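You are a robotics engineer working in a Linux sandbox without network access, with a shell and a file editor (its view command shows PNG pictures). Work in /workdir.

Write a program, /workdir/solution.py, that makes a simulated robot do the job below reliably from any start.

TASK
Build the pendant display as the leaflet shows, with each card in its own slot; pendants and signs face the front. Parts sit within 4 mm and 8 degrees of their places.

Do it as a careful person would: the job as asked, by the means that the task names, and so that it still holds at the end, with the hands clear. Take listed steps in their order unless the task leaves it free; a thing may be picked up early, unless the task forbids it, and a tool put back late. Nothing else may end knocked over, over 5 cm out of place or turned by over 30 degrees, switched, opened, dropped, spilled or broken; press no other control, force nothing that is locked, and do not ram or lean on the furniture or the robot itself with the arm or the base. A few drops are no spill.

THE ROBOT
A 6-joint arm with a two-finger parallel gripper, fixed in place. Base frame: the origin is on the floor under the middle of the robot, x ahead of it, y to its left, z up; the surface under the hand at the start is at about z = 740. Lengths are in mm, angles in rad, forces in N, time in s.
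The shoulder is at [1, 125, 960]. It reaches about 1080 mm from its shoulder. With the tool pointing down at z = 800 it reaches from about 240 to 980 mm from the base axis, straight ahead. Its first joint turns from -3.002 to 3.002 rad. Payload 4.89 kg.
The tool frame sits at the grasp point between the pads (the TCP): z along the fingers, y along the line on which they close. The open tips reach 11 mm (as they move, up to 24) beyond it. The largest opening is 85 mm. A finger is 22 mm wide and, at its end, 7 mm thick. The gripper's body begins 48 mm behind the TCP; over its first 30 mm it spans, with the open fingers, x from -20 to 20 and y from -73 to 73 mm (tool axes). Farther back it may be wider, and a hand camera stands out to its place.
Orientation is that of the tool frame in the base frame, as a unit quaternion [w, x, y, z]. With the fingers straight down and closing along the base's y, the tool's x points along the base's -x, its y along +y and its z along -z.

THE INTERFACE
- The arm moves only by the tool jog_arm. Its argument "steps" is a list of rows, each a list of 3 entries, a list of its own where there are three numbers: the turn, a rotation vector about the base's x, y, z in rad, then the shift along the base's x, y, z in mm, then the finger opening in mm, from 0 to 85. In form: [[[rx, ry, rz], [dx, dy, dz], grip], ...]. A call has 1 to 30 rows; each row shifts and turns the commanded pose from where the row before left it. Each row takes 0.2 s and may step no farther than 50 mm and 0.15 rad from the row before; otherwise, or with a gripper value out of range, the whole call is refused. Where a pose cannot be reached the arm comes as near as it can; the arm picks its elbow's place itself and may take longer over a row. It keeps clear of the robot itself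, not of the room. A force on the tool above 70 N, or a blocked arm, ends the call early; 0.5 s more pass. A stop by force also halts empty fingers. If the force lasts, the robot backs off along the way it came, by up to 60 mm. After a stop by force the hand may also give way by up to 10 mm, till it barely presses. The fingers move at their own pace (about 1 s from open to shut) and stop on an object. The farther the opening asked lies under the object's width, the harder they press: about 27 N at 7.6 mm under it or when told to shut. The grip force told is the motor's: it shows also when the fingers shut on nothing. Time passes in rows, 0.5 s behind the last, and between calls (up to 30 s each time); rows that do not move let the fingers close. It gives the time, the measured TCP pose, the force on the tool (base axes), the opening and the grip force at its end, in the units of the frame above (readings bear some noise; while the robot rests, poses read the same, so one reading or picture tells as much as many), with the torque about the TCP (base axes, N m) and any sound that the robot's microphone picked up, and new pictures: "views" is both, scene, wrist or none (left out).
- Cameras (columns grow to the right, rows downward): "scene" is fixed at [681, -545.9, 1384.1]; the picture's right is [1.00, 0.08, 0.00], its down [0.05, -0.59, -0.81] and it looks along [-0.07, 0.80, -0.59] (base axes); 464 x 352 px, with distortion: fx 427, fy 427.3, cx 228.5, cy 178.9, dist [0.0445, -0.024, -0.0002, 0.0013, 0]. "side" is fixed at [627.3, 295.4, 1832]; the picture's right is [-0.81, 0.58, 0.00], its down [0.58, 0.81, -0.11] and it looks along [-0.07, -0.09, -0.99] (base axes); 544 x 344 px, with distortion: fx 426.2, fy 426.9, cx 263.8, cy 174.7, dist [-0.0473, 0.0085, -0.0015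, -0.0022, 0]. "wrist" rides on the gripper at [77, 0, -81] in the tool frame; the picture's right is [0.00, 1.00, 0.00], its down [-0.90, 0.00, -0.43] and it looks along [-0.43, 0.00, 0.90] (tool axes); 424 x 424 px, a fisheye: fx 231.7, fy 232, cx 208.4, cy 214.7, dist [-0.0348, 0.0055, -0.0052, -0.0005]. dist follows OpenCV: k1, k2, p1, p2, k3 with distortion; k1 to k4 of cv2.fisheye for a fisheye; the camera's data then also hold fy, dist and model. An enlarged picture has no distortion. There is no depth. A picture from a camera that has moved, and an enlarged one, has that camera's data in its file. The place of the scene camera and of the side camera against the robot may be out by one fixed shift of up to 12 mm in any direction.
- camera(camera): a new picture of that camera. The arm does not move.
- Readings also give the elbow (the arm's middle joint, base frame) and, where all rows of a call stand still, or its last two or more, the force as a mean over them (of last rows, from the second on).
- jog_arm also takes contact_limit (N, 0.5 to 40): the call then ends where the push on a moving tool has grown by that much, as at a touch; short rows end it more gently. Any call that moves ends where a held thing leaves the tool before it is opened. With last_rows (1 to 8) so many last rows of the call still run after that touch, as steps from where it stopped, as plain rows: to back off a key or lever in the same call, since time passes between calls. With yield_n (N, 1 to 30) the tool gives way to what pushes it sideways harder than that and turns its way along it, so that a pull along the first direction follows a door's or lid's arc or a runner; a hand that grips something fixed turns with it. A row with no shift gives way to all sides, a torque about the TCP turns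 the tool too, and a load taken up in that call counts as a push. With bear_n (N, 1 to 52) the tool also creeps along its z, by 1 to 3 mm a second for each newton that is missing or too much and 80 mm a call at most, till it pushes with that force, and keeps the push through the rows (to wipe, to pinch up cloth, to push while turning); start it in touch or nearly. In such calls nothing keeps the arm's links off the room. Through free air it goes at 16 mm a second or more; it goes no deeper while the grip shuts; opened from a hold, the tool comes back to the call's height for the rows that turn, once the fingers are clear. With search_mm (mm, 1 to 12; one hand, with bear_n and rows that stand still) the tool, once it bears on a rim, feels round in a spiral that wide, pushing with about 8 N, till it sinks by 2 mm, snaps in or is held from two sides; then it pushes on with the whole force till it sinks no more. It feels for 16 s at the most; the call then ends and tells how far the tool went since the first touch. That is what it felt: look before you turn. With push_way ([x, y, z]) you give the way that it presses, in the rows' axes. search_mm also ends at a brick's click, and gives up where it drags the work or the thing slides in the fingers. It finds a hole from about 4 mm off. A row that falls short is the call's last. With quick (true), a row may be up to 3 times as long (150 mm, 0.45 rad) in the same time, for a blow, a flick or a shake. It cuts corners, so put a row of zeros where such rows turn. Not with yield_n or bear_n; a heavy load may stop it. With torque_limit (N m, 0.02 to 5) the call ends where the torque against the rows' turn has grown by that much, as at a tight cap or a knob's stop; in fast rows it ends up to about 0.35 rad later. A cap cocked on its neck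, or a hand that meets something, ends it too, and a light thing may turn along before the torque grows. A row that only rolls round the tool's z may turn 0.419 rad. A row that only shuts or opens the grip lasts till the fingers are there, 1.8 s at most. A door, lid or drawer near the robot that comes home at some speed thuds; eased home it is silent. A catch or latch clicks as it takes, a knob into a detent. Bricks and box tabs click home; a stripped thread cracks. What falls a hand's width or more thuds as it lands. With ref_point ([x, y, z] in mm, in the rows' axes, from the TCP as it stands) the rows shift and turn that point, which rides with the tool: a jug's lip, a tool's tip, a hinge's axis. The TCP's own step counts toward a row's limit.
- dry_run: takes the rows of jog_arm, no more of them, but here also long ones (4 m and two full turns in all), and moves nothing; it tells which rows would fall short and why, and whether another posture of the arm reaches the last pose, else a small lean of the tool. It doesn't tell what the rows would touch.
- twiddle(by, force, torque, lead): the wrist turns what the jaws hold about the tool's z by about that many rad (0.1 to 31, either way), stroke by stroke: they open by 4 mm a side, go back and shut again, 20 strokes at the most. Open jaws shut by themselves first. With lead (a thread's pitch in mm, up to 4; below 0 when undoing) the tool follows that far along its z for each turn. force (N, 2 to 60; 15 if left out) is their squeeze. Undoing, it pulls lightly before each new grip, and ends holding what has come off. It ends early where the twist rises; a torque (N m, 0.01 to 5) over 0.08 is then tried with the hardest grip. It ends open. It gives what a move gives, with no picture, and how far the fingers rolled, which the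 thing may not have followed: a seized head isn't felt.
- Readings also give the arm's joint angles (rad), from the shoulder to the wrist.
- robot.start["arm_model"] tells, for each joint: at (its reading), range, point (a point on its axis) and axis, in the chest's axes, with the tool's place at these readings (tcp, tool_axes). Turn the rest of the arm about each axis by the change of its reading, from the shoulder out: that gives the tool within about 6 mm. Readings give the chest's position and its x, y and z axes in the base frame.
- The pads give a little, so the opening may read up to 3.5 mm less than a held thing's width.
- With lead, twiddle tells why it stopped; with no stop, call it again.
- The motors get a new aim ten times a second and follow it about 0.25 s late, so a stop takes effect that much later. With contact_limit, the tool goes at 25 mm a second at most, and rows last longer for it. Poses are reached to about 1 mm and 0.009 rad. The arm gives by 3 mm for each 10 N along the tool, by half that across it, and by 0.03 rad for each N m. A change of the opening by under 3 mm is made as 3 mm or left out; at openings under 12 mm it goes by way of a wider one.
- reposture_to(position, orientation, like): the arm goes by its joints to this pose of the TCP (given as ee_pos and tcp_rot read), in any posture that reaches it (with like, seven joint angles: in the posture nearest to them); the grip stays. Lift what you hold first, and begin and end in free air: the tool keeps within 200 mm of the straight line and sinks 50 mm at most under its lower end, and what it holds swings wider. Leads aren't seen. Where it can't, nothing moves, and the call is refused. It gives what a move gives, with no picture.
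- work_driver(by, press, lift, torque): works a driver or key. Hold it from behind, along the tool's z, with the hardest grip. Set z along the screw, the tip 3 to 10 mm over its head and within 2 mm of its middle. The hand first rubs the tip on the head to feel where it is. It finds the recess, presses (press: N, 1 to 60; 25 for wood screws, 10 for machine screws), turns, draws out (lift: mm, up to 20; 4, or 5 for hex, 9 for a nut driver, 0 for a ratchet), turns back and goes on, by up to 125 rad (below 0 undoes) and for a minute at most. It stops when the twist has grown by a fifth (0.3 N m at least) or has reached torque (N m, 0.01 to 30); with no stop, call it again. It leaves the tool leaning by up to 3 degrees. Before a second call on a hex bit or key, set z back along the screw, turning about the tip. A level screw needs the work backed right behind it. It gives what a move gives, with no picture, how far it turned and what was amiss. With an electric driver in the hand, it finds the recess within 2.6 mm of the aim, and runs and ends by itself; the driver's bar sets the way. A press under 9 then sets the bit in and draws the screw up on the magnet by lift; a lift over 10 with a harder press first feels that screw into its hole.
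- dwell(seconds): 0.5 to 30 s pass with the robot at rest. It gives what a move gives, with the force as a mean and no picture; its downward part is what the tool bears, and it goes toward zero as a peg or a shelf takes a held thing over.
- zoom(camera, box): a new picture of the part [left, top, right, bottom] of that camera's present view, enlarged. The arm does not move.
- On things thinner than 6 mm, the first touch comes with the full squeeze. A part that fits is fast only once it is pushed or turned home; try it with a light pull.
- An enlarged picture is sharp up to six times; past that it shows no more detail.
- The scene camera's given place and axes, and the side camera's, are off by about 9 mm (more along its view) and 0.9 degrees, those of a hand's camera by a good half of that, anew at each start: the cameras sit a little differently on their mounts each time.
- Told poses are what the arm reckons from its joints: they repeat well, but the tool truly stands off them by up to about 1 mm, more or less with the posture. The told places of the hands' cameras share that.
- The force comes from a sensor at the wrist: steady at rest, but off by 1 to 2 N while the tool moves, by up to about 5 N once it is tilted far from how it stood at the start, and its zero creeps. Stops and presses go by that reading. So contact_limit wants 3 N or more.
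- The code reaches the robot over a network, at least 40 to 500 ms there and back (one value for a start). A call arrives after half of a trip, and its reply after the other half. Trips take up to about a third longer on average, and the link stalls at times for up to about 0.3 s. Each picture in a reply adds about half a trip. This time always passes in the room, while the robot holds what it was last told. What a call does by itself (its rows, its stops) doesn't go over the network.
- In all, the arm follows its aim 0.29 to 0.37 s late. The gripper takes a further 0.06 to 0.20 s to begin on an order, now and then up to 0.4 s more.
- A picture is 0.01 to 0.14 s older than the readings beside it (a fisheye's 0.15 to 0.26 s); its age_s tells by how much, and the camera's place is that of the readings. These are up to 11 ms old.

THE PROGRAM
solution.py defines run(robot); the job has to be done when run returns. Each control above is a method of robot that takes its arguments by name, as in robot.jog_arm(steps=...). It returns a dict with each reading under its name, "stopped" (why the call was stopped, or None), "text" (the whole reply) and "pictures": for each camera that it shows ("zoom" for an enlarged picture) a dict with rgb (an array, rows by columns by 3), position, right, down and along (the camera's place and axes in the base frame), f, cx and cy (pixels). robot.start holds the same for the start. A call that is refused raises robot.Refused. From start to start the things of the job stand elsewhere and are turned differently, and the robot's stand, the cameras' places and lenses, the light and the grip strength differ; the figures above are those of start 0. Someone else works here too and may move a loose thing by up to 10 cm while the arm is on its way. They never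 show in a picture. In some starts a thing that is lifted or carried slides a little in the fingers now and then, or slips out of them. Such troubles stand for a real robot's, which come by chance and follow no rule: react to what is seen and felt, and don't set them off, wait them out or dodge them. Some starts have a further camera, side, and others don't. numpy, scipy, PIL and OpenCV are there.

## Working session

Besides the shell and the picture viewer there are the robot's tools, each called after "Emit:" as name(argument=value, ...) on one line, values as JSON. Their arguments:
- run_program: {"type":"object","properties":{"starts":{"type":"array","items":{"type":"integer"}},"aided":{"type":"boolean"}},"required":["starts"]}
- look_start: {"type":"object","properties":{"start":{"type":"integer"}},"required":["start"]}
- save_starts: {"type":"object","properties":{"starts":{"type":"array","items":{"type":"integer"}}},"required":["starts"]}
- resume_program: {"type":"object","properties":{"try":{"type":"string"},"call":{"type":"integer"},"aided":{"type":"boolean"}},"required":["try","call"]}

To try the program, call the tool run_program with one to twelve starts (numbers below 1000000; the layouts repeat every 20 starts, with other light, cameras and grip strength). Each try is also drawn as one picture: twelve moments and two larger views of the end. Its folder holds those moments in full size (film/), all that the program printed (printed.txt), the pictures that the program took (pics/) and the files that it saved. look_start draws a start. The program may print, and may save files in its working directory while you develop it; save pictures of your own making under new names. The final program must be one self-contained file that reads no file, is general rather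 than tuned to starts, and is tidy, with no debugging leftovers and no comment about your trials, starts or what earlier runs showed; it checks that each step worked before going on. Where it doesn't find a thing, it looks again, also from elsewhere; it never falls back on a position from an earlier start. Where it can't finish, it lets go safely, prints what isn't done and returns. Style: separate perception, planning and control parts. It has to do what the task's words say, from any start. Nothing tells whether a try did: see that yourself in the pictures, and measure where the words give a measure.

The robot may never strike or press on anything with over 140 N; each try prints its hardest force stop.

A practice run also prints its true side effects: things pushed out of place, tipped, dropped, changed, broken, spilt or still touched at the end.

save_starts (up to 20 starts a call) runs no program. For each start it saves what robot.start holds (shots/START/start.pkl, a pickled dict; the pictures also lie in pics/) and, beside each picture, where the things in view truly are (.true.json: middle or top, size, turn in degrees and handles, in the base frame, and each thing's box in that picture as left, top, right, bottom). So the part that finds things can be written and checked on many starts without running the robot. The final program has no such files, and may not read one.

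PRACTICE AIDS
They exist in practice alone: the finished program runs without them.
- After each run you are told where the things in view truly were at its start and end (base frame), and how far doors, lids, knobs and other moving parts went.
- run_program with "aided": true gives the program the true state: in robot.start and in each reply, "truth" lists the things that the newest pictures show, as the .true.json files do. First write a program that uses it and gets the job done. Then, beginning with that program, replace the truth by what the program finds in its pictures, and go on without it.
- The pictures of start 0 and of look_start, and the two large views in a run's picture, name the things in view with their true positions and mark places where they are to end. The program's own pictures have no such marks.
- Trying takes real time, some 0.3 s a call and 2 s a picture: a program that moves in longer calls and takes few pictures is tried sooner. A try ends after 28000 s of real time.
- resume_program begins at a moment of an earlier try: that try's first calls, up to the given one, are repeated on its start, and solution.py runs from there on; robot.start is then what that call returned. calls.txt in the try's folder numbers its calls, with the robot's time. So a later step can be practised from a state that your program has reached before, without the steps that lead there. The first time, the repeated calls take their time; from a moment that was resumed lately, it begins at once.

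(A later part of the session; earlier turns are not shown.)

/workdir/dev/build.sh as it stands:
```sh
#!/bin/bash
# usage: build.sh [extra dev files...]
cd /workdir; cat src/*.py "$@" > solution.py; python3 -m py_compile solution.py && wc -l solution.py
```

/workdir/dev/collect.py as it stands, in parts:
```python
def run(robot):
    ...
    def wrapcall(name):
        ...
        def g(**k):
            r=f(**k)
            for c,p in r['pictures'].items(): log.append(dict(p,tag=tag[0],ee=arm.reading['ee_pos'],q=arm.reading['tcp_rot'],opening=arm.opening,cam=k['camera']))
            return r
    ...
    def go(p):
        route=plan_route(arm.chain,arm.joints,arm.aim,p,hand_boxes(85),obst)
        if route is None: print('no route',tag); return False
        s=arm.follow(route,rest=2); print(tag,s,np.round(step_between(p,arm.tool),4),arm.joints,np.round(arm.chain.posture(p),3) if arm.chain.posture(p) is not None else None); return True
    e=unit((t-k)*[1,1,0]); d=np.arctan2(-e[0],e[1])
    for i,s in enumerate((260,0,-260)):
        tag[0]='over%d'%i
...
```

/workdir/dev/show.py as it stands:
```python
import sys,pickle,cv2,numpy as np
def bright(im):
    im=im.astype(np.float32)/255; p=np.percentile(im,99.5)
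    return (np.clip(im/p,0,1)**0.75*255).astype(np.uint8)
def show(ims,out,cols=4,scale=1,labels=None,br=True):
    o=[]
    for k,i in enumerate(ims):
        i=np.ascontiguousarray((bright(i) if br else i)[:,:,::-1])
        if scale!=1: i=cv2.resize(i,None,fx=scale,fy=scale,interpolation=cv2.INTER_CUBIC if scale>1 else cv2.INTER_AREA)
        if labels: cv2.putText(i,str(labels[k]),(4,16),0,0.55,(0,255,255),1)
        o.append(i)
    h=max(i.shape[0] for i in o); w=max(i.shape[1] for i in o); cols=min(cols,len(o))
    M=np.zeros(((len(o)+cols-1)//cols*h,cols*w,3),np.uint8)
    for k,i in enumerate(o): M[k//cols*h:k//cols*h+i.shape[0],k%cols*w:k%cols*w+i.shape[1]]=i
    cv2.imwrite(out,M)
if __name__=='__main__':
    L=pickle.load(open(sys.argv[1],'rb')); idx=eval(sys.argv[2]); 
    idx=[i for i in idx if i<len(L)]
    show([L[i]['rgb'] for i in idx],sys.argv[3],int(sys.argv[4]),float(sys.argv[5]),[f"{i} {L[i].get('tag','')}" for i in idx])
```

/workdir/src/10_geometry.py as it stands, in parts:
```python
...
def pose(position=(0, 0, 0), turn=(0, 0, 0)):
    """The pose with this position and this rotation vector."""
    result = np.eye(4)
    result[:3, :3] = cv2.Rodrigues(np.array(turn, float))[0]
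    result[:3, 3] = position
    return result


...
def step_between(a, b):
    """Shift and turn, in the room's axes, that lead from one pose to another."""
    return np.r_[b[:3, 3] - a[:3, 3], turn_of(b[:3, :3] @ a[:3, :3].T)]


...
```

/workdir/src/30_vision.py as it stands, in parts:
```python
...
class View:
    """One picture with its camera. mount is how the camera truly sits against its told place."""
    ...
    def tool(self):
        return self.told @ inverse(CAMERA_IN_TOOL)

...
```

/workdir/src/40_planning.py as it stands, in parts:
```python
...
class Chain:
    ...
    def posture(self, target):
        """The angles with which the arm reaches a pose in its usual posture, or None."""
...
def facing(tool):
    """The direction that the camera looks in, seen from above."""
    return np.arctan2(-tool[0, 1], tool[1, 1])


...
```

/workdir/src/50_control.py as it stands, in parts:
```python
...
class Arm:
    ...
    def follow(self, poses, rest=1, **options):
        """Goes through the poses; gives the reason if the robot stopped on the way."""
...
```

View /workdir/tmp/a.png

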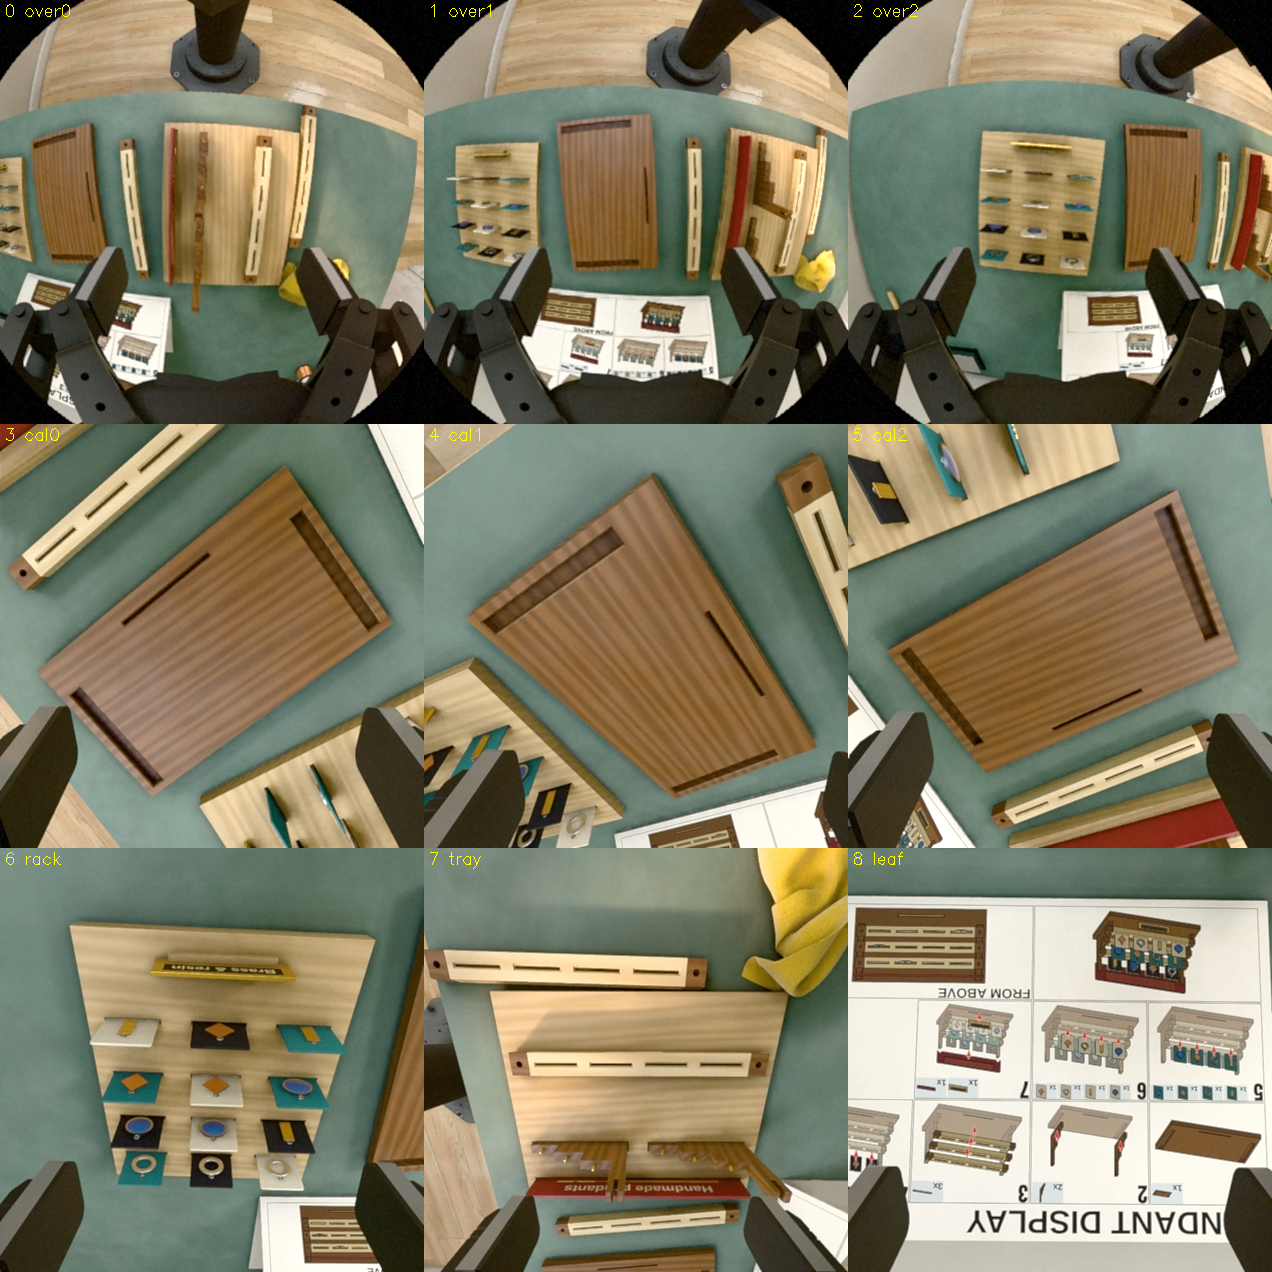

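View /workdir/start0/pics/000_scene.png

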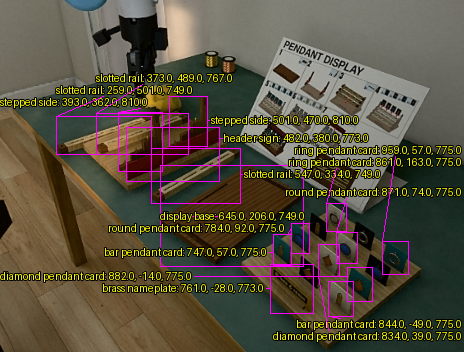

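```bash
cd /workdir && python3 - <<'E'
import re
s=open('dev/collect.py').read()
s=s.replace("s=arm.follow(route,rest=2); print(tag,s,np.round(step_between(p,arm.tool),4),arm.joints,np.round(arm.chain.posture(p),3) if arm.chain.posture(p) is not None else None); return True","s=arm.follow(route,rest=2)\n        if s: print(tag,s)\n        return True")
s=s.replace("log.append(dict(p,tag=tag[0],","log.append(dict(p,truth=r.get('truth'),tag=tag[0],")
open('dev/collect.py','w').write(s)
E
dev/build.sh dev/collect.py
```

```text
699 solution.py
```

Emit:
run_program(starts=[2,3,8,10,13,15], aided=true)

```text
start 2: the program ran to its end; ended at 50 s after 18 calls; force stops 0; side effects: none; picture: runs/006_start2/film.png
truly, at the start (base frame, mm): display base middle [689.0, 127.0, 749.0], turned -130.0 degrees; stepped side middle [429.0, 256.0, 810.0], turned -45.0 degrees; stepped side middle [536.0, 363.0, 810.0], turned -45.0 degrees; slotted rail middle [372.0, 420.0, 767.0], turned 45.0 degrees; slotted rail middle [409.0, 383.0, 767.0], turned 45.0 degrees; slotted rail middle [445.0, 347.0, 767.0], turned 45.0 degrees; header sign middle [518.0, 274.0, 773.0], turned -135.0 degrees; brass nameplate middle [787.0, -132.0, 773.0], turned -46.0 degrees; round pendant card middle [895.0, -28.0, 775.0], turned -46.0 degrees; bar pendant card middle [871.0, -151.0, 775.0], turned -46.0 degrees; ring pendant card middle [882.0, 61.0, 775.0], turned -46.0 degrees; diamond pendant card middle [858.0, -63.0, 775.0], turned -46.0 degrees; bar pendant card middle [770.0, -48.0, 775.0], turned -46.0 degrees; ring pendant card middle [983.0, -42.0, 775.0], turned -46.0 degrees; diamond pendant card middle [908.0, -115.0, 775.0], turned -46.0 degrees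; round pendant card middle [807.0, -12.0, 775.0], turned -46.0 degrees
truly, at the end (base frame, mm): display base middle [689.0, 127.0, 749.0], turned -130.0 degrees; stepped side middle [429.0, 256.0, 810.0], turned -45.0 degrees; stepped side middle [536.0, 363.0, 810.0], turned -45.0 degrees; slotted rail middle [372.0, 420.0, 767.0], turned 45.0 degrees; slotted rail middle [409.0, 383.0, 767.0], turned 45.0 degrees; slotted rail middle [445.0, 347.0, 767.0], turned 45.0 degrees; header sign middle [518.0, 274.0, 773.0], turned -135.0 degrees; brass nameplate middle [787.0, -132.0, 773.0], turned -46.0 degrees; round pendant card middle [895.0, -28.0, 775.0], turned -46.0 degrees; bar pendant card middle [871.0, -151.0, 775.0], turned -46.0 degrees; ring pendant card middle [882.0, 61.0, 775.0], turned -46.0 degrees; diamond pendant card middle [858.0, -63.0, 775.0], turned -46.0 degrees; bar pendant card middle [770.0, -48.0, 775.0], turned -46.0 degrees; ring pendant card middle [983.0, -42.0, 775.0], turned -46.0 degrees; diamond pendant card middle [908.0, -115.0, 775.0], turned -46.0 degrees; round pendant card middle [807.0, -12.0, 775.0], turned -46.0 degrees

start 3: the program ran to its end; ended at 56 s after 18 calls; force stops 0; side effects: none; picture: runs/006_start3/film.png
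truly, at the start (base frame, mm): display base middle [572.0, 125.0, 749.0], turned -50.0 degrees; stepped side middle [322.0, 221.0, 810.0], turned -45.0 degrees; stepped side middle [430.0, 328.0, 810.0], turned -45.0 degrees; slotted rail middle [266.0, 385.0, 767.0], turned 45.0 degrees; slotted rail middle [303.0, 348.0, 767.0], turned 45.0 degrees; slotted rail middle [339.0, 311.0, 767.0], turned 45.0 degrees; header sign middle [412.0, 239.0, 773.0], turned -135.0 degrees; brass nameplate middle [684.0, -174.0, 773.0], turned -48.0 degrees; round pendant card middle [794.0, -73.0, 775.0], turned -48.0 degrees; bar pendant card middle [767.0, -196.0, 775.0], turned -48.0 degrees; ring pendant card middle [785.0, 16.0, 775.0], turned -48.0 degrees; diamond pendant card middle [757.0, -108.0, 775.0], turned -48.0 degrees; bar pendant card middle [670.0, -89.0, 775.0], turned -48.0 degrees; ring pendant card middle [882.0, -91.0, 775.0], turned -48.0 degrees; diamond pendant card middle [805.0, -161.0, 775.0], turned -48.0 degrees; round pendant card middle [708.0, -55.0, 775.0], turned -48.0 degrees
truly, at the end (base frame, mm): display base middle [572.0, 125.0, 749.0], turned -50.0 degrees; stepped side middle [322.0, 221.0, 810.0], turned -45.0 degrees; stepped side middle [430.0, 328.0, 810.0], turned -45.0 degrees; slotted rail middle [266.0, 385.0, 767.0], turned 45.0 degrees; slotted rail middle [303.0, 348.0, 767.0], turned 45.0 degrees; slotted rail middle [339.0, 311.0, 767.0], turned 45.0 degrees; header sign middle [412.0, 239.0, 773.0], turned -135.0 degrees; brass nameplate middle [684.0, -174.0, 773.0], turned -48.0 degrees; round pendant card middle [794.0, -73.0, 775.0], turned -48.0 degrees; bar pendant card middle [767.0, -196.0, 775.0],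 turned -48.0 degrees; ring pendant card middle [785.0, 16.0, 775.0], turned -48.0 degrees; diamond pendant card middle [757.0, -108.0, 775.0], turned -48.0 degrees; bar pendant card middle [670.0, -89.0, 775.0], turned -48.0 degrees; ring pendant card middle [882.0, -91.0, 775.0], turned -48.0 degrees; diamond pendant card middle [805.0, -161.0, 775.0], turned -48.0 degrees; round pendant card middle [708.0, -55.0, 775.0], turned -48.0 degrees

start 8: the program ran to its end; ended at 54 s after 18 calls; force stops 0; side effects: none; picture: runs/006_start8/film.png
truly, at the start (base frame, mm): display base middle [530.0, 224.0, 749.0], turned -43.0 degrees; stepped side middle [252.0, 291.0, 810.0], turned -45.0 degrees; stepped side middle [359.0, 399.0, 810.0], turned -45.0 degrees; slotted rail middle [195.0, 455.0, 767.0], turned 45.0 degrees; slotted rail middle [232.0, 419.0, 767.0], turned 45.0 degrees; slotted rail middle [228.0, 328.0, 767.0], turned -135.0 degrees; header sign middle [341.0, 310.0, 773.0], turned -135.0 degrees; brass nameplate middle [609.0, -107.0, 773.0], turned -45.0 degrees; round pendant card middle [715.0, -2.0, 775.0], turned -45.0 degrees; bar pendant card middle [692.0, -125.0, 775.0], turned -45.0 degrees; ring pendant card middle [702.0, 87.0, 775.0], turned -45.0 degrees; diamond pendant card middle [679.0, -38.0, 775.0], turned -45.0 degrees; bar pendant card middle [591.0, -23.0, 775.0], turned -45.0 degrees; ring pendant card middle [803.0, -16.0, 775.0], turned -45.0 degrees; diamond pendant card middle [729.0, -89.0, 775.0], turned -45.0 degrees; round pendant card middle [627.0, 13.0, 775.0], turned -45.0 degrees
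truly, at the end (base frame, mm): display base middle [530.0, 224.0, 749.0], turned -43.0 degrees; stepped side middle [252.0, 291.0, 810.0], turned -45.0 degrees; stepped side middle [359.0, 399.0, 810.0], turned -45.0 degrees; slotted rail middle [195.0, 455.0, 767.0], turned 45.0 degrees; slotted rail middle [232.0, 419.0, 767.0], turned 45.0 degrees; slotted rail middle [228.0, 328.0, 767.0], turned -135.0 degrees; header sign middle [341.0, 310.0, 773.0], turned -135.0 degrees; brass nameplate middle [609.0, -107.0, 773.0], turned -45.0 degrees; round pendant card middle [715.0, -2.0, 775.0], turned -45.0 degrees; bar pendant card middle [692.0, -125.0, 775.0], turned -45.0 degrees; ring pendant card middle [702.0, 87.0, 775.0], turned -45.0 degrees; diamond pendant card middle [679.0, -38.0, 775.0], turned -45.0 degrees; bar pendant card middle [591.0, -23.0, 775.0], turned -45.0 degrees; ring pendant card middle [803.0, -16.0, 775.0], turned -45.0 degrees; diamond pendant card middle [729.0, -89.0, 775.0], turned -45.0 degrees; round pendant card middle [627.0, 13.0, 775.0], turned -45.0 degrees

start 10: the program ran to its end; ended at 50 s after 18 calls; force stops 0; side effects: none; picture: runs/006_start10/film.png
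truly, at the start (base frame, mm): display base middle [596.0, 350.0, 749.0], turned -172.0 degrees; stepped side middle [358.0, 468.0, 810.0], turned -45.0 degrees; stepped side middle [465.0, 576.0, 810.0], turned -45.0 degrees; slotted rail middle [301.0, 632.0, 767.0], turned 45.0 degrees; slotted rail middle [338.0, 595.0, 767.0], turned 45.0 degrees; slotted rail middle [435.0, 433.0, 752.0], turned -135.0 degrees; header sign middle [447.0, 486.0, 773.0], turned -135.0 degrees; brass nameplate middle [717.0, 66.0, 773.0], turned -45.0 degrees; round pendant card middle [823.0, 172.0, 775.0], turned -45.0 degrees; bar pendant card middle [801.0, 48.0, 775.0], turned -45.0 degrees; ring pendant card middle [809.0, 261.0, 775.0], turned -45.0 degrees; diamond pendant card middle [787.0, 136.0, 775.0], turned -45.0 degrees; bar pendant card middle [699.0, 150.0, 775.0], turned -45.0 degrees; ring pendant card middle [911.0, 159.0, 775.0], turned -45.0 degrees; diamond pendant card middle [838.0, 85.0, 775.0], turned -45.0 degrees; round pendant card middle [735.0, 187.0, 775.0], turned -45.0 degrees
truly, at the end (base frame, mm): display base middle [596.0, 350.0, 749.0], turned -172.0 degrees; stepped side middle [358.0, 468.0, 810.0], turned -45.0 degrees; stepped side middle [465.0, 576.0, 810.0], turned -45.0 degrees; slotted rail middle [301.0, 632.0, 767.0], turned 45.0 degrees; slotted rail middle [338.0, 595.0, 767.0], turned 45.0 degrees; slotted rail middle [435.0, 433.0, 752.0], turned -135.0 degrees; header sign middle [447.0, 486.0, 773.0], turned -135.0 degrees; brass nameplate middle [717.0, 66.0, 773.0], turned -45.0 degrees; round pendant card middle [823.0, 172.0, 775.0], turned -45.0 degrees; bar pendant card middle [801.0, 48.0, 775.0], turned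 -45.0 degrees; ring pendant card middle [809.0, 261.0, 775.0], turned -45.0 degrees; diamond pendant card middle [787.0, 136.0, 775.0], turned -45.0 degrees; bar pendant card middle [699.0, 150.0, 775.0], turned -45.0 degrees; ring pendant card middle [911.0, 159.0, 775.0], turned -45.0 degrees; diamond pendant card middle [838.0, 85.0, 775.0], turned -45.0 degrees; round pendant card middle [735.0, 187.0, 775.0], turned -45.0 degrees

start 13: the program ran to its end; ended at 54 s after 18 calls; force stops 0; side effects: none; picture: runs/006_start13/film.png
truly, at the start (base frame, mm): display base middle [622.0, 99.0, 749.0], turned -45.0 degrees; stepped side middle [358.0, 185.0, 810.0], turned -45.0 degrees; stepped side middle [465.0, 293.0, 810.0], turned -45.0 degrees; slotted rail middle [301.0, 349.0, 767.0], turned 45.0 degrees; slotted rail middle [338.0, 313.0, 767.0], turned 45.0 degrees; slotted rail middle [501.0, 160.0, 767.0], turned -121.0 degrees; header sign middle [447.0, 204.0, 773.0], turned -135.0 degrees; brass nameplate middle [723.0, -218.0, 773.0], turned -40.0 degrees; round pendant card middle [819.0, -104.0, 775.0], turned -40.0 degrees; bar pendant card middle [808.0, -230.0, 775.0], turned -40.0 degrees; ring pendant card middle [799.0, -17.0, 775.0], turned -40.0 degrees; diamond pendant card middle [786.0, -143.0, 775.0], turned -40.0 degrees; bar pendant card middle [698.0, -136.0, 775.0], turned -40.0 degrees; ring pendant card middle [908.0, -111.0, 775.0], turned -40.0 degrees; diamond pendant card middle [841.0, -190.0, 775.0], turned -40.0 degrees; round pendant card middle [731.0, -97.0, 775.0], turned -40.0 degrees
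truly, at the end (base frame, mm): display base middle [622.0, 99.0, 749.0], turned -45.0 degrees; stepped side middle [358.0, 185.0, 810.0], turned -45.0 degrees; stepped side middle [465.0, 293.0, 810.0], turned -45.0 degrees; slotted rail middle [301.0, 349.0, 767.0], turned 45.0 degrees; slotted rail middle [338.0, 313.0, 767.0], turned 45.0 degrees; slotted rail middle [501.0, 160.0, 767.0], turned -121.0 degrees; header sign middle [447.0, 204.0, 773.0], turned -135.0 degrees; brass nameplate middle [723.0, -218.0, 773.0], turned -40.0 degrees; round pendant card middle [819.0, -104.0, 775.0], turned -40.0 degrees; bar pendant card middle [808.0, -230.0, 775.0], turned -40.0 degrees; ring pendant card middle [799.0, -17.0, 775.0], turned -40.0 degrees; diamond pendant card middle [786.0, -143.0, 775.0], turned -40.0 degrees; bar pendant card middle [698.0, -136.0, 775.0], turned -40.0 degrees; ring pendant card middle [908.0, -111.0, 775.0], turned -40.0 degrees; diamond pendant card middle [841.0, -190.0, 775.0], turned -40.0 degrees; round pendant card middle [731.0, -97.0, 775.0], turned -40.0 degrees

start 15: the program ran to its end; ended at 48 s after 18 calls; force stops 0; side effects: none; picture: runs/006_start15/film.png
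truly, at the start (base frame, mm): display base middle [631.0, 169.0, 749.0], turned -42.0 degrees; stepped side middle [396.0, 291.0, 810.0], turned -45.0 degrees; stepped side middle [503.0, 399.0, 810.0], turned -45.0 degrees; slotted rail middle [338.0, 455.0, 767.0], turned 45.0 degrees; slotted rail middle [375.0, 418.0, 767.0], turned 45.0 degrees; slotted rail middle [482.0, 237.0, 752.0], turned 48.0 degrees; header sign middle [485.0, 310.0, 773.0], turned -135.0 degrees; brass nameplate middle [752.0, -110.0, 773.0], turned -45.0 degrees; round pendant card middle [858.0, -4.0, 775.0], turned -45.0 degrees; bar pendant card middle [836.0, -128.0, 775.0], turned -45.0 degrees; ring pendant card middle [845.0, 84.0, 775.0], turned -45.0 degrees; diamond pendant card middle [822.0, -41.0, 775.0], turned -45.0 degrees; bar pendant card middle [734.0, -26.0, 775.0], turned -45.0 degrees; ring pendant card middle [946.0, -18.0, 775.0], turned -45.0 degrees; diamond pendant card middle [873.0, -92.0, 775.0], turned -45.0 degrees; round pendant card middle [771.0, 10.0, 775.0], turned -45.0 degrees
truly, at the end (base frame, mm): display base middle [631.0, 169.0, 749.0], turned -42.0 degrees; stepped side middle [396.0, 291.0, 810.0], turned -45.0 degrees; stepped side middle [503.0, 399.0, 810.0], turned -45.0 degrees; slotted rail middle [338.0, 455.0, 767.0], turned 45.0 degrees; slotted rail middle [375.0, 418.0, 767.0], turned 45.0 degrees; slotted rail middle [482.0, 237.0, 752.0], turned 48.0 degrees; header sign middle [485.0, 310.0, 773.0], turned -135.0 degrees; brass nameplate middle [752.0, -110.0, 773.0], turned -45.0 degrees; round pendant card middle [858.0, -4.0, 775.0], turned -45.0 degrees; bar pendant card middle [836.0, -128.0, 775.0], turned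 -45.0 degrees; ring pendant card middle [845.0, 84.0, 775.0], turned -45.0 degrees; diamond pendant card middle [822.0, -41.0, 775.0], turned -45.0 degrees; bar pendant card middle [734.0, -26.0, 775.0], turned -45.0 degrees; ring pendant card middle [946.0, -18.0, 775.0], turned -45.0 degrees; diamond pendant card middle [873.0, -92.0, 775.0], turned -45.0 degrees; round pendant card middle [771.0, 10.0, 775.0], turned -45.0 degrees
```

```bash
cd /workdir && cat > tmp/t6.py <<'E'
exec(open('dev/load.py').read())
import sys
ims=[];lab=[]
for d in sorted(glob.glob('runs/00[56]_start*')):
    L=pickle.load(open(d+'/log.pkl','rb'))
    for e in L:
        if e['tag']==sys.argv[1]: ims.append(np.ascontiguousarray(e['rgb'][::-1,::-1])); lab.append(d[5:])
show(ims,'tmp/a.png',4,float(sys.argv[2]),lab)
E
python3 tmp/t6.py leaf 1
```

```text
(no output)
```

View /workdir/tmp/a.png

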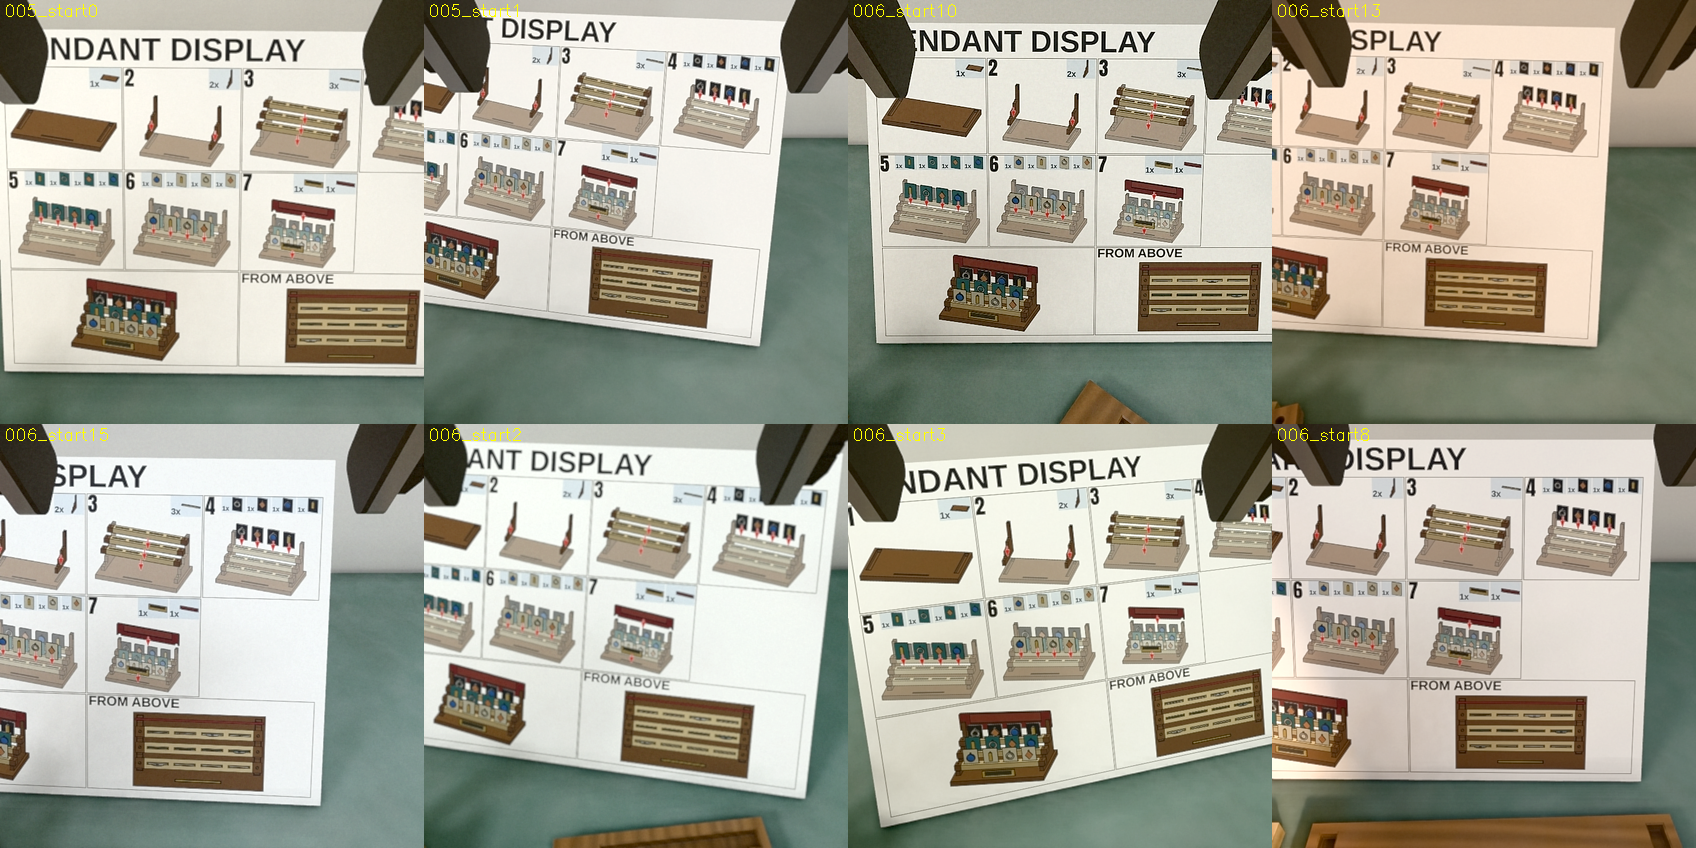

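```bash
cd /workdir && python3 tmp/t6.py rack 0.9; cp tmp/a.png tmp/b.png; python3 tmp/t6.py over1 0.9
```

```text
(no output)
```

View /workdir/tmp/b.png

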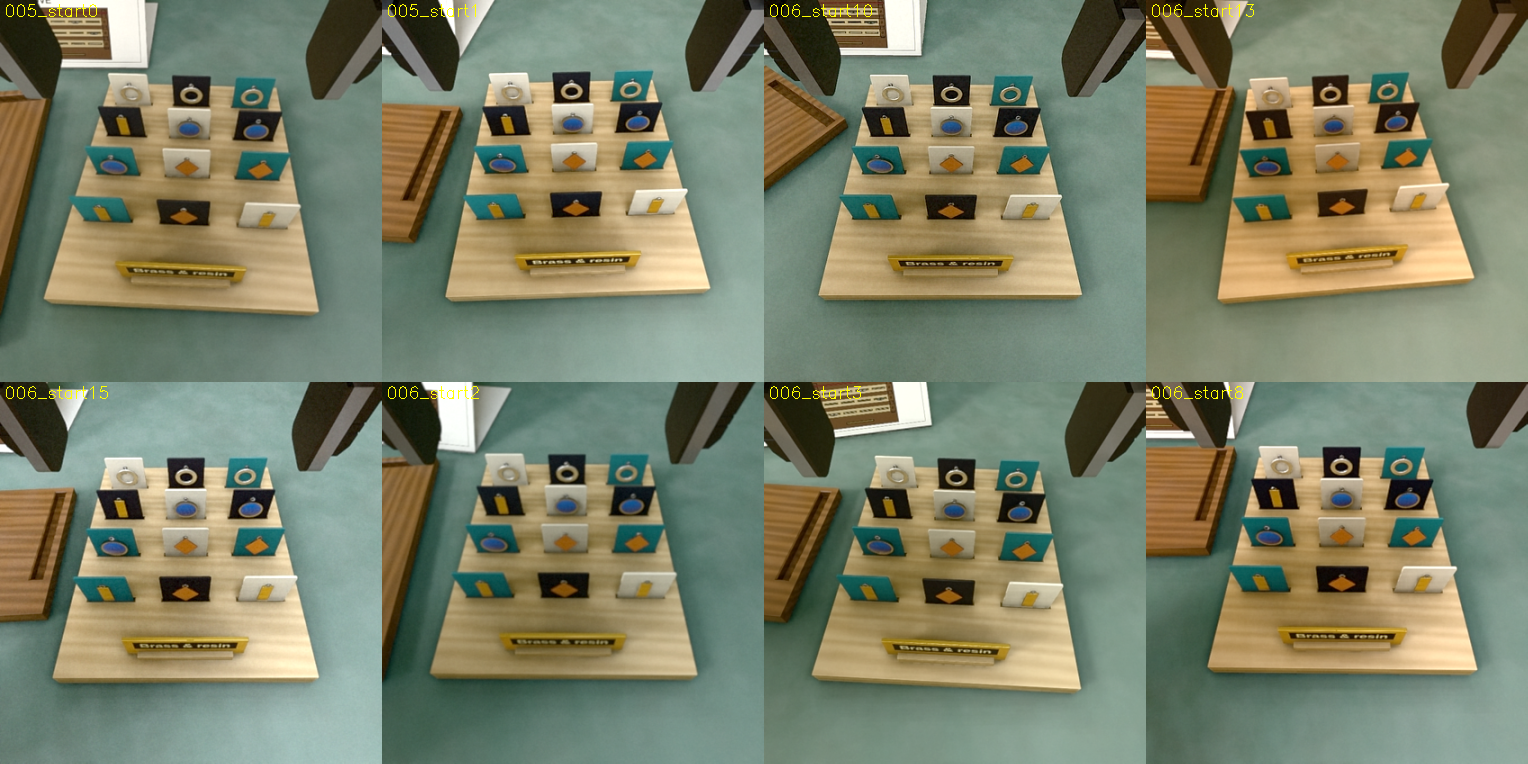

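View /workdir/tmp/a.png

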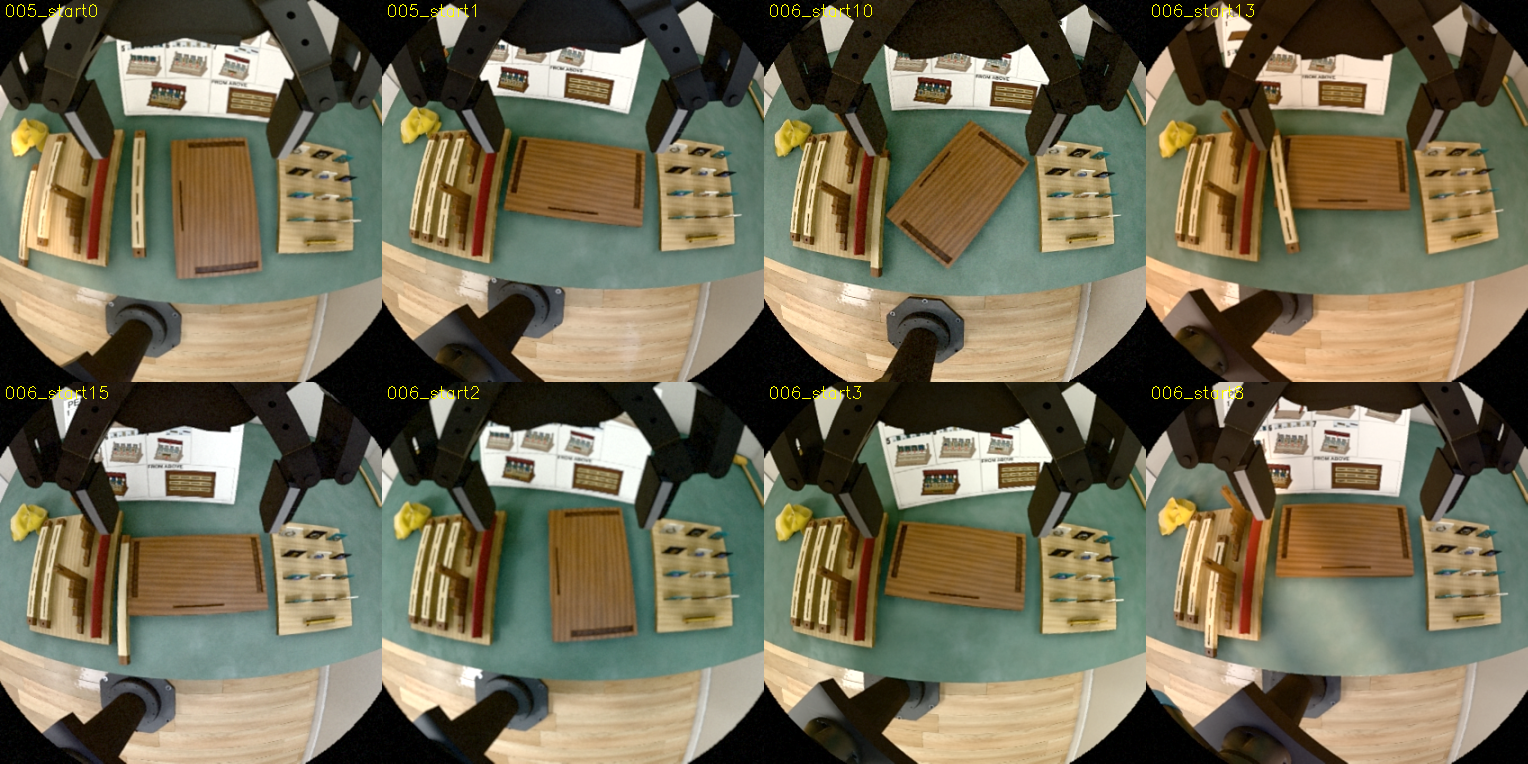

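```bash
cd /workdir && cat > tmp/t7.py <<'E'
exec(open('dev/load.py').read())
np.set_printoptions(precision=4)
for d in sorted(glob.glob('runs/00[56]_start*'))[:4]:
    L=pickle.load(open(d+'/log.pkl','rb')); print(d)
    for e in L:
        v=View(e); w,x,y,z=e['q']; T=pose(e['ee'],Rotation.from_quat([x,y,z,w]).as_rotvec())
        print(' ',e['tag'],e['q'],step_between(T,v.tool), np.round(facing(v.tool),4), np.round(v.tool[2,:3],4))
E
python3 tmp/t7.py; head -c 1500 runs/006_start2/calls.txt
```

```text
runs/005_start0
  over0 [-0.084, -0.403, 0.911, -0.035] [-1.0902 -1.0309 -0.2464  0.002  -0.0014  0.0002] 0.8328 [ 0.1788  0.0042 -0.9839]
  over1 [-0.084, -0.403, 0.911, -0.035] [-0.8851 -0.8474 -0.1521  0.0017 -0.0015  0.0003] 0.8329 [ 0.1789  0.004  -0.9839]
  over2 [-0.084, -0.403, 0.911, -0.035] [-1.295  -1.1396 -0.1527  0.0018 -0.0014  0.0003] 0.8329 [ 0.1789  0.0041 -0.9839]
  cal0 [-0.091, 0.619, 0.777, 0.072] [-0.9213  0.0169 -0.0607 -0.0017  0.001   0.0004] -1.3449 [ 0.2291 -0.0021 -0.9734]
  cal1 [0.142, -0.151, 0.978, 0.022] [-1.0975 -0.4467 -0.0073  0.0019 -0.0005  0.0015] 0.3079 [-0.2855  0.0018 -0.9584]
  cal2 [0.003, 0.833, -0.553, 0.004] [-0.4915 -0.7729  0.0193  0.0023  0.0008  0.0016] 1.9711 [ 0.0076  0.0004 -1.    ]
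  rack [0.102, -0.379, 0.919, 0.044] [-0.4774 -0.9218 -0.0863 -0.0001 -0.      0.0015] 0.7842 [-0.2207  0.0035 -0.9753]
  tray [-0.002, 0.383, 0.924, 0.001] [-0.7508 -0.4663 -0.1824  0.0001  0.0007  0.0004] -0.7855 [ 0.005  -0.0001 -1.    ]
  leaf [0.236, -0.369, 0.894, 0.096] [-0.3406 -0.5904 -0.0521  0.0029  0.0006  0.0022] 0.7844 [-0.494  -0.0001 -0.8694]
runs/005_start1
  over0 [-0.082, -0.411, 0.907, -0.037] [ 0.9389 -0.7674  0.2183 -0.0001 -0.0024  0.0004] 0.8513 [ 0.1778 -0.0015 -0.9841]
  over1 [-0.082, -0.411, 0.907, -0.037] [ 0.8394 -0.9178  0.1941 -0.0005 -0.0022  0.0001] 0.8511 [ 0.1782 -0.0017 -0.984 ]
  over2 [-0.082, -0.411, 0.907, -0.037] [ 0.5144 -0.5189  0.3829 -0.0008 -0.0023  0.0008] 0.8517 [ 0.1783 -0.002  -0.984 ]
  cal0 [-0.092, 0.615, 0.78, 0.071] [ 0.7604 -1.1491  0.4655 -0.0037 -0.0018  0.0006] -1.3345 [ 0.2269 -0.0015 -0.9739]
  cal1 [0.143, -0.156, 0.977, 0.022] [ 1.039  -0.362   0.6156  0.0002 -0.0035  0.0005] 0.317 [-0.2896 -0.0025 -0.9571]
  cal2 [0.001, 0.835, -0.55, 0.005] [ 0.612  -0.5367  0.1638  0.0009  0.0009 -0.0012] 1.9755 [ 0.0083 -0.0034 -1.    ]
  rack [0.101, -0.379, 0.919, 0.043] [ 0.8533 -0.4718  0.1898 -0.0007 -0.0024 -0.0006] 0.782 [-0.2194  0.0003 -0.9756]
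  tray [-0.001, 0.382, 0.924, -0.002] [ 1.0893 -0.7442  0.326   0.0007 -0.0017  0.0002] -0.7839 [-0.0003 -0.0028 -1.    ]
  leaf [0.236, -0.369, 0.893, 0.099] [ 1.2066 -0.398   0.5686 -0.0003 -0.0029  0.0002] 0.7846 [-0.4966  0.0004 -0.868 ]
runs/006_start10
  over0 [-0.084, -0.391, 0.916, -0.036] [ 1.3085 -0.136   0.3558  0.0011 -0.0012 -0.0005] 0.8064 [ 0.1804 -0.0004 -0.9836]
  over1 [-0.084, -0.391, 0.916, -0.036] [ 1.3267 -0.1954  0.4363  0.0006 -0.0013 -0.0008] 0.8061 [ 0.1807 -0.0008 -0.9835]
  over2 [-0.084, -0.391, 0.916, -0.036] [ 1.3545 -0.0227  0.4361  0.0004 -0.0015 -0.001 ] 0.8059 [ 0.1807 -0.001  -0.9835]
  cal0 [-0.1, 0.531, 0.839, 0.062] [ 1.051  -0.3008  0.5106 -0.0017 -0.0022 -0.0005] -1.1287 [ 0.2314 -0.0009 -0.9729]
  cal1 [0.14, -0.259, 0.955, 0.036] [ 1.4425 -0.1183  0.7764 -0.0004 -0.0017  0.0001] 0.5292 [-0.2873 -0.005  -0.9578]
  cal2 [0.001, 0.888, -0.459, 0.004] [ 0.9171 -0.1156  0.4518  0.0013 -0.0003 -0.0002] 2.1873 [ 0.0072 -0.0029 -1.    ]
  rack [0.1, -0.381, 0.918, 0.042] [ 1.3883 -0.0462  0.6439  0.0009 -0.0022 -0.0018] 0.7851 [-0.2179  0.     -0.976 ]
  tray [-0.005, 0.382, 0.924, 0.001] [ 1.374  -0.5327  0.5805 -0.0017 -0.0029  0.0003] -0.7838 [ 0.0068 -0.0012 -1.    ]
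  leaf [0.236, -0.369, 0.894, 0.097] [ 1.3155 -0.0074  0.5387  0.0001 -0.0023  0.0006] 0.7833 [-0.4948 -0.0023 -0.869 ]
runs/006_start13
  over0 [-0.083, -0.389, 0.917, -0.036] [-0.1684  0.8148 -0.1672  0.0008 -0.0007  0.0022] 0.8047 [ 0.1791 -0.0014 -0.9838]
  over1 [-0.083, -0.389, 0.917, -0.036] [-0.1613  0.7016  0.1298  0.0007 -0.0007  0.002 ] 0.8045 [ 0.1792 -0.0014 -0.9838]
  over2 [-0.083, -0.39, 0.916, -0.036] [-0.4387  1.0196  0.1484  0.0008 -0.0012 -0.0006] 0.8046 [ 0.1789 -0.0015 -0.9839]
  cal0 [-0.086, 0.678, 0.726, 0.079] [-0.3606  0.4027 -0.0887 -0.0024  0.0005  0.0009] -1.5013 [ 0.2296 -0.0026 -0.9733]
  cal1 [0.146, -0.076, 0.986, 0.012] [ 0.0494  0.8171 -0.0185 -0.0006  0.0006  0.0011] 0.1552 [-0.2893  0.001  -0.9572]
  cal2 [0.004, 0.787, -0.616, 0.004] [-0.3231  0.871   0.1844  0.0018  0.0007 -0.0002] 1.8132 [ 0.0093  0.0016 -1.    ]
  rack [0.1, -0.382, 0.918, 0.042] [-0.0925  0.9886  0.2014  0.0015 -0.0026  0.0011] 0.7899 [-0.2185 -0.0001 -0.9758]
  tray [-0.003, 0.382, 0.924, 0.004] [ 0.0084  0.665   0.04   -0.0017 -0.0001 -0.0003] -0.7844 [ 0.0073  0.004  -1.    ]
  leaf [0.237, -0.369, 0.893, 0.098] [-0.1556  1.1544  0.1461  0.0004 -0.0004  0.0004] 0.7841 [-0.4965  0.0001 -0.8681]
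1 4.4 s jog_arm
2 4.6 s camera
3 8.1 s jog_arm
4 8.3 s camera
5 11.8 s jog_arm
6 12.0 s camera
7 19.0 s jog_arm
8 19.2 s zoom
9 25.7 s jog_arm
10 25.9 s zoom
11 31.9 s jog_arm
12 32.1 s zoom
13 36.6 s jog_arm
14 36.8 s zoom
15 42.8 s jog_arm
16 42.9 s zoom
17 49.3 s jog_arm
18 49.5 s zoom
```

```bash
cd /workdir && cat > tmp/t8.py <<'E'
exec(open('dev/load.py').read())
np.set_printoptions(precision=2)
for d in sorted(glob.glob('runs/00[56]_start*')):
    L=pickle.load(open(d+'/log.pkl','rb')); out=[]
    for e in L:
        im=e['rgb'].astype(float); r,g,b=im.transpose(2,0,1)
        m=(g>1.1*r)&(g>40)&(b<g*1.15)&(r>0.5*g)
        c=np.median(im[m],0); out.append("%3d %.2f %.2f"%(c[1],c[0]/c[1],c[2]/c[1]))
    print(d[9:],' | '.join(out))
E
python3 tmp/t8.py; python3 - <<'E'
import pickle
L=pickle.load(open('/workdir/runs/006_start10/log.pkl','rb'))
print(L[0].keys()); t=L[1]['truth']; print(len(t)); 
for x in t[:8]: print(x)
E
```

```text
start0  77 0.75 0.83 |  75 0.72 0.84 |  69 0.71 0.84 |  89 0.78 0.84 | 101 0.79 0.88 |  96 0.79 0.86 |  94 0.78 0.87 |  99 0.82 0.87 |  87 0.76 0.84
start1  65 0.75 0.83 |  62 0.76 0.85 |  61 0.72 0.84 |  91 0.80 0.89 |  92 0.80 0.90 |  76 0.82 0.89 |  81 0.79 0.88 |  89 0.81 0.87 |  83 0.78 0.88
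start10  72 0.76 0.83 |  66 0.74 0.83 |  68 0.72 0.84 |  77 0.78 0.83 |  97 0.79 0.88 |  90 0.81 0.88 |  88 0.78 0.86 |  93 0.82 0.86 |  83 0.80 0.84
start13  63 0.87 0.73 |  61 0.85 0.72 |  58 0.84 0.71 |  65 0.89 0.77 |  83 0.89 0.81 |  71 0.89 0.76 |  82 0.89 0.78 |  73 0.89 0.78 |  67 0.87 0.76
start15  74 0.77 0.92 |  79 0.77 0.92 |  68 0.74 0.91 |  99 0.79 0.95 | 111 0.79 0.95 |  94 0.80 0.95 |  96 0.78 0.94 |  93 0.81 0.94 | 100 0.77 0.94
start2  64 0.67 0.88 |  58 0.64 0.88 |  53 0.62 0.87 |  68 0.71 0.88 |  87 0.71 0.91 |  77 0.71 0.91 |  81 0.70 0.89 |  89 0.78 0.90 |  71 0.69 0.87
start3  63 0.73 0.81 |  61 0.70 0.80 |  60 0.70 0.80 |  88 0.78 0.88 |  88 0.77 0.88 |  71 0.77 0.86 |  85 0.78 0.86 |  95 0.82 0.85 |  81 0.78 0.85
start8  73 0.82 0.88 |  77 0.82 0.90 |  71 0.76 0.87 |  77 0.81 0.91 |  81 0.81 0.90 |  81 0.80 0.90 |  74 0.78 0.89 |  83 0.86 0.88 |  66 0.73 0.88
dict_keys(['position', 'right', 'down', 'along', 'f', 'cx', 'cy', 'fy', 'dist', 'model', 'age_s', 'rgb', 'truth', 'tag', 'ee', 'q', 'opening', 'cam'])
16
{'name': 'display base', 'centre': [596.0, 350.0, 749.0], 'size': [290.0, 170.0, 18.0], 'yaw': -172.0, 'tilt': 0, 'foot_top_z': [740.0, 758.0]}
{'name': 'stepped side', 'centre': [358.0, 468.0, 810.0], 'size': [12.0, 124.0, 132.0], 'yaw': -45.0, 'tilt': 0, 'foot_top_z': [744.0, 876.0]}
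{'name': 'stepped side', 'centre': [465.0, 576.0, 810.0], 'size': [12.0, 124.0, 132.0], 'yaw': -45.0, 'tilt': 0, 'foot_top_z': [744.0, 876.0]}
{'name': 'slotted rail', 'centre': [301.0, 632.0, 767.0], 'size': [280.0, 24.0, 18.0], 'yaw': 45.0, 'tilt': 0, 'foot_top_z': [758.0, 776.0]}
{'name': 'slotted rail', 'centre': [338.0, 595.0, 767.0], 'size': [280.0, 24.0, 18.0], 'yaw': 45.0, 'tilt': 0, 'foot_top_z': [758.0, 776.0]}
{'name': 'slotted rail', 'centre': [435.0, 433.0, 752.0], 'size': [280.0, 24.0, 18.0], 'yaw': -135.0, 'tilt': 90, 'foot_top_z': [740.0, 764.0]}
{'name': 'header sign', 'centre': [447.0, 486.0, 773.0], 'size': [284.0, 4.0, 58.0], 'yaw': -135.0, 'tilt': 0, 'foot_top_z': [744.0, 802.0]}
{'name': 'brass nameplate', 'centre': [717.0, 66.0, 773.0], 'size': [100.0, 3.0, 32.0], 'yaw': -45.0, 'tilt': 0, 'foot_top_z': [757.0, 789.0]}
```

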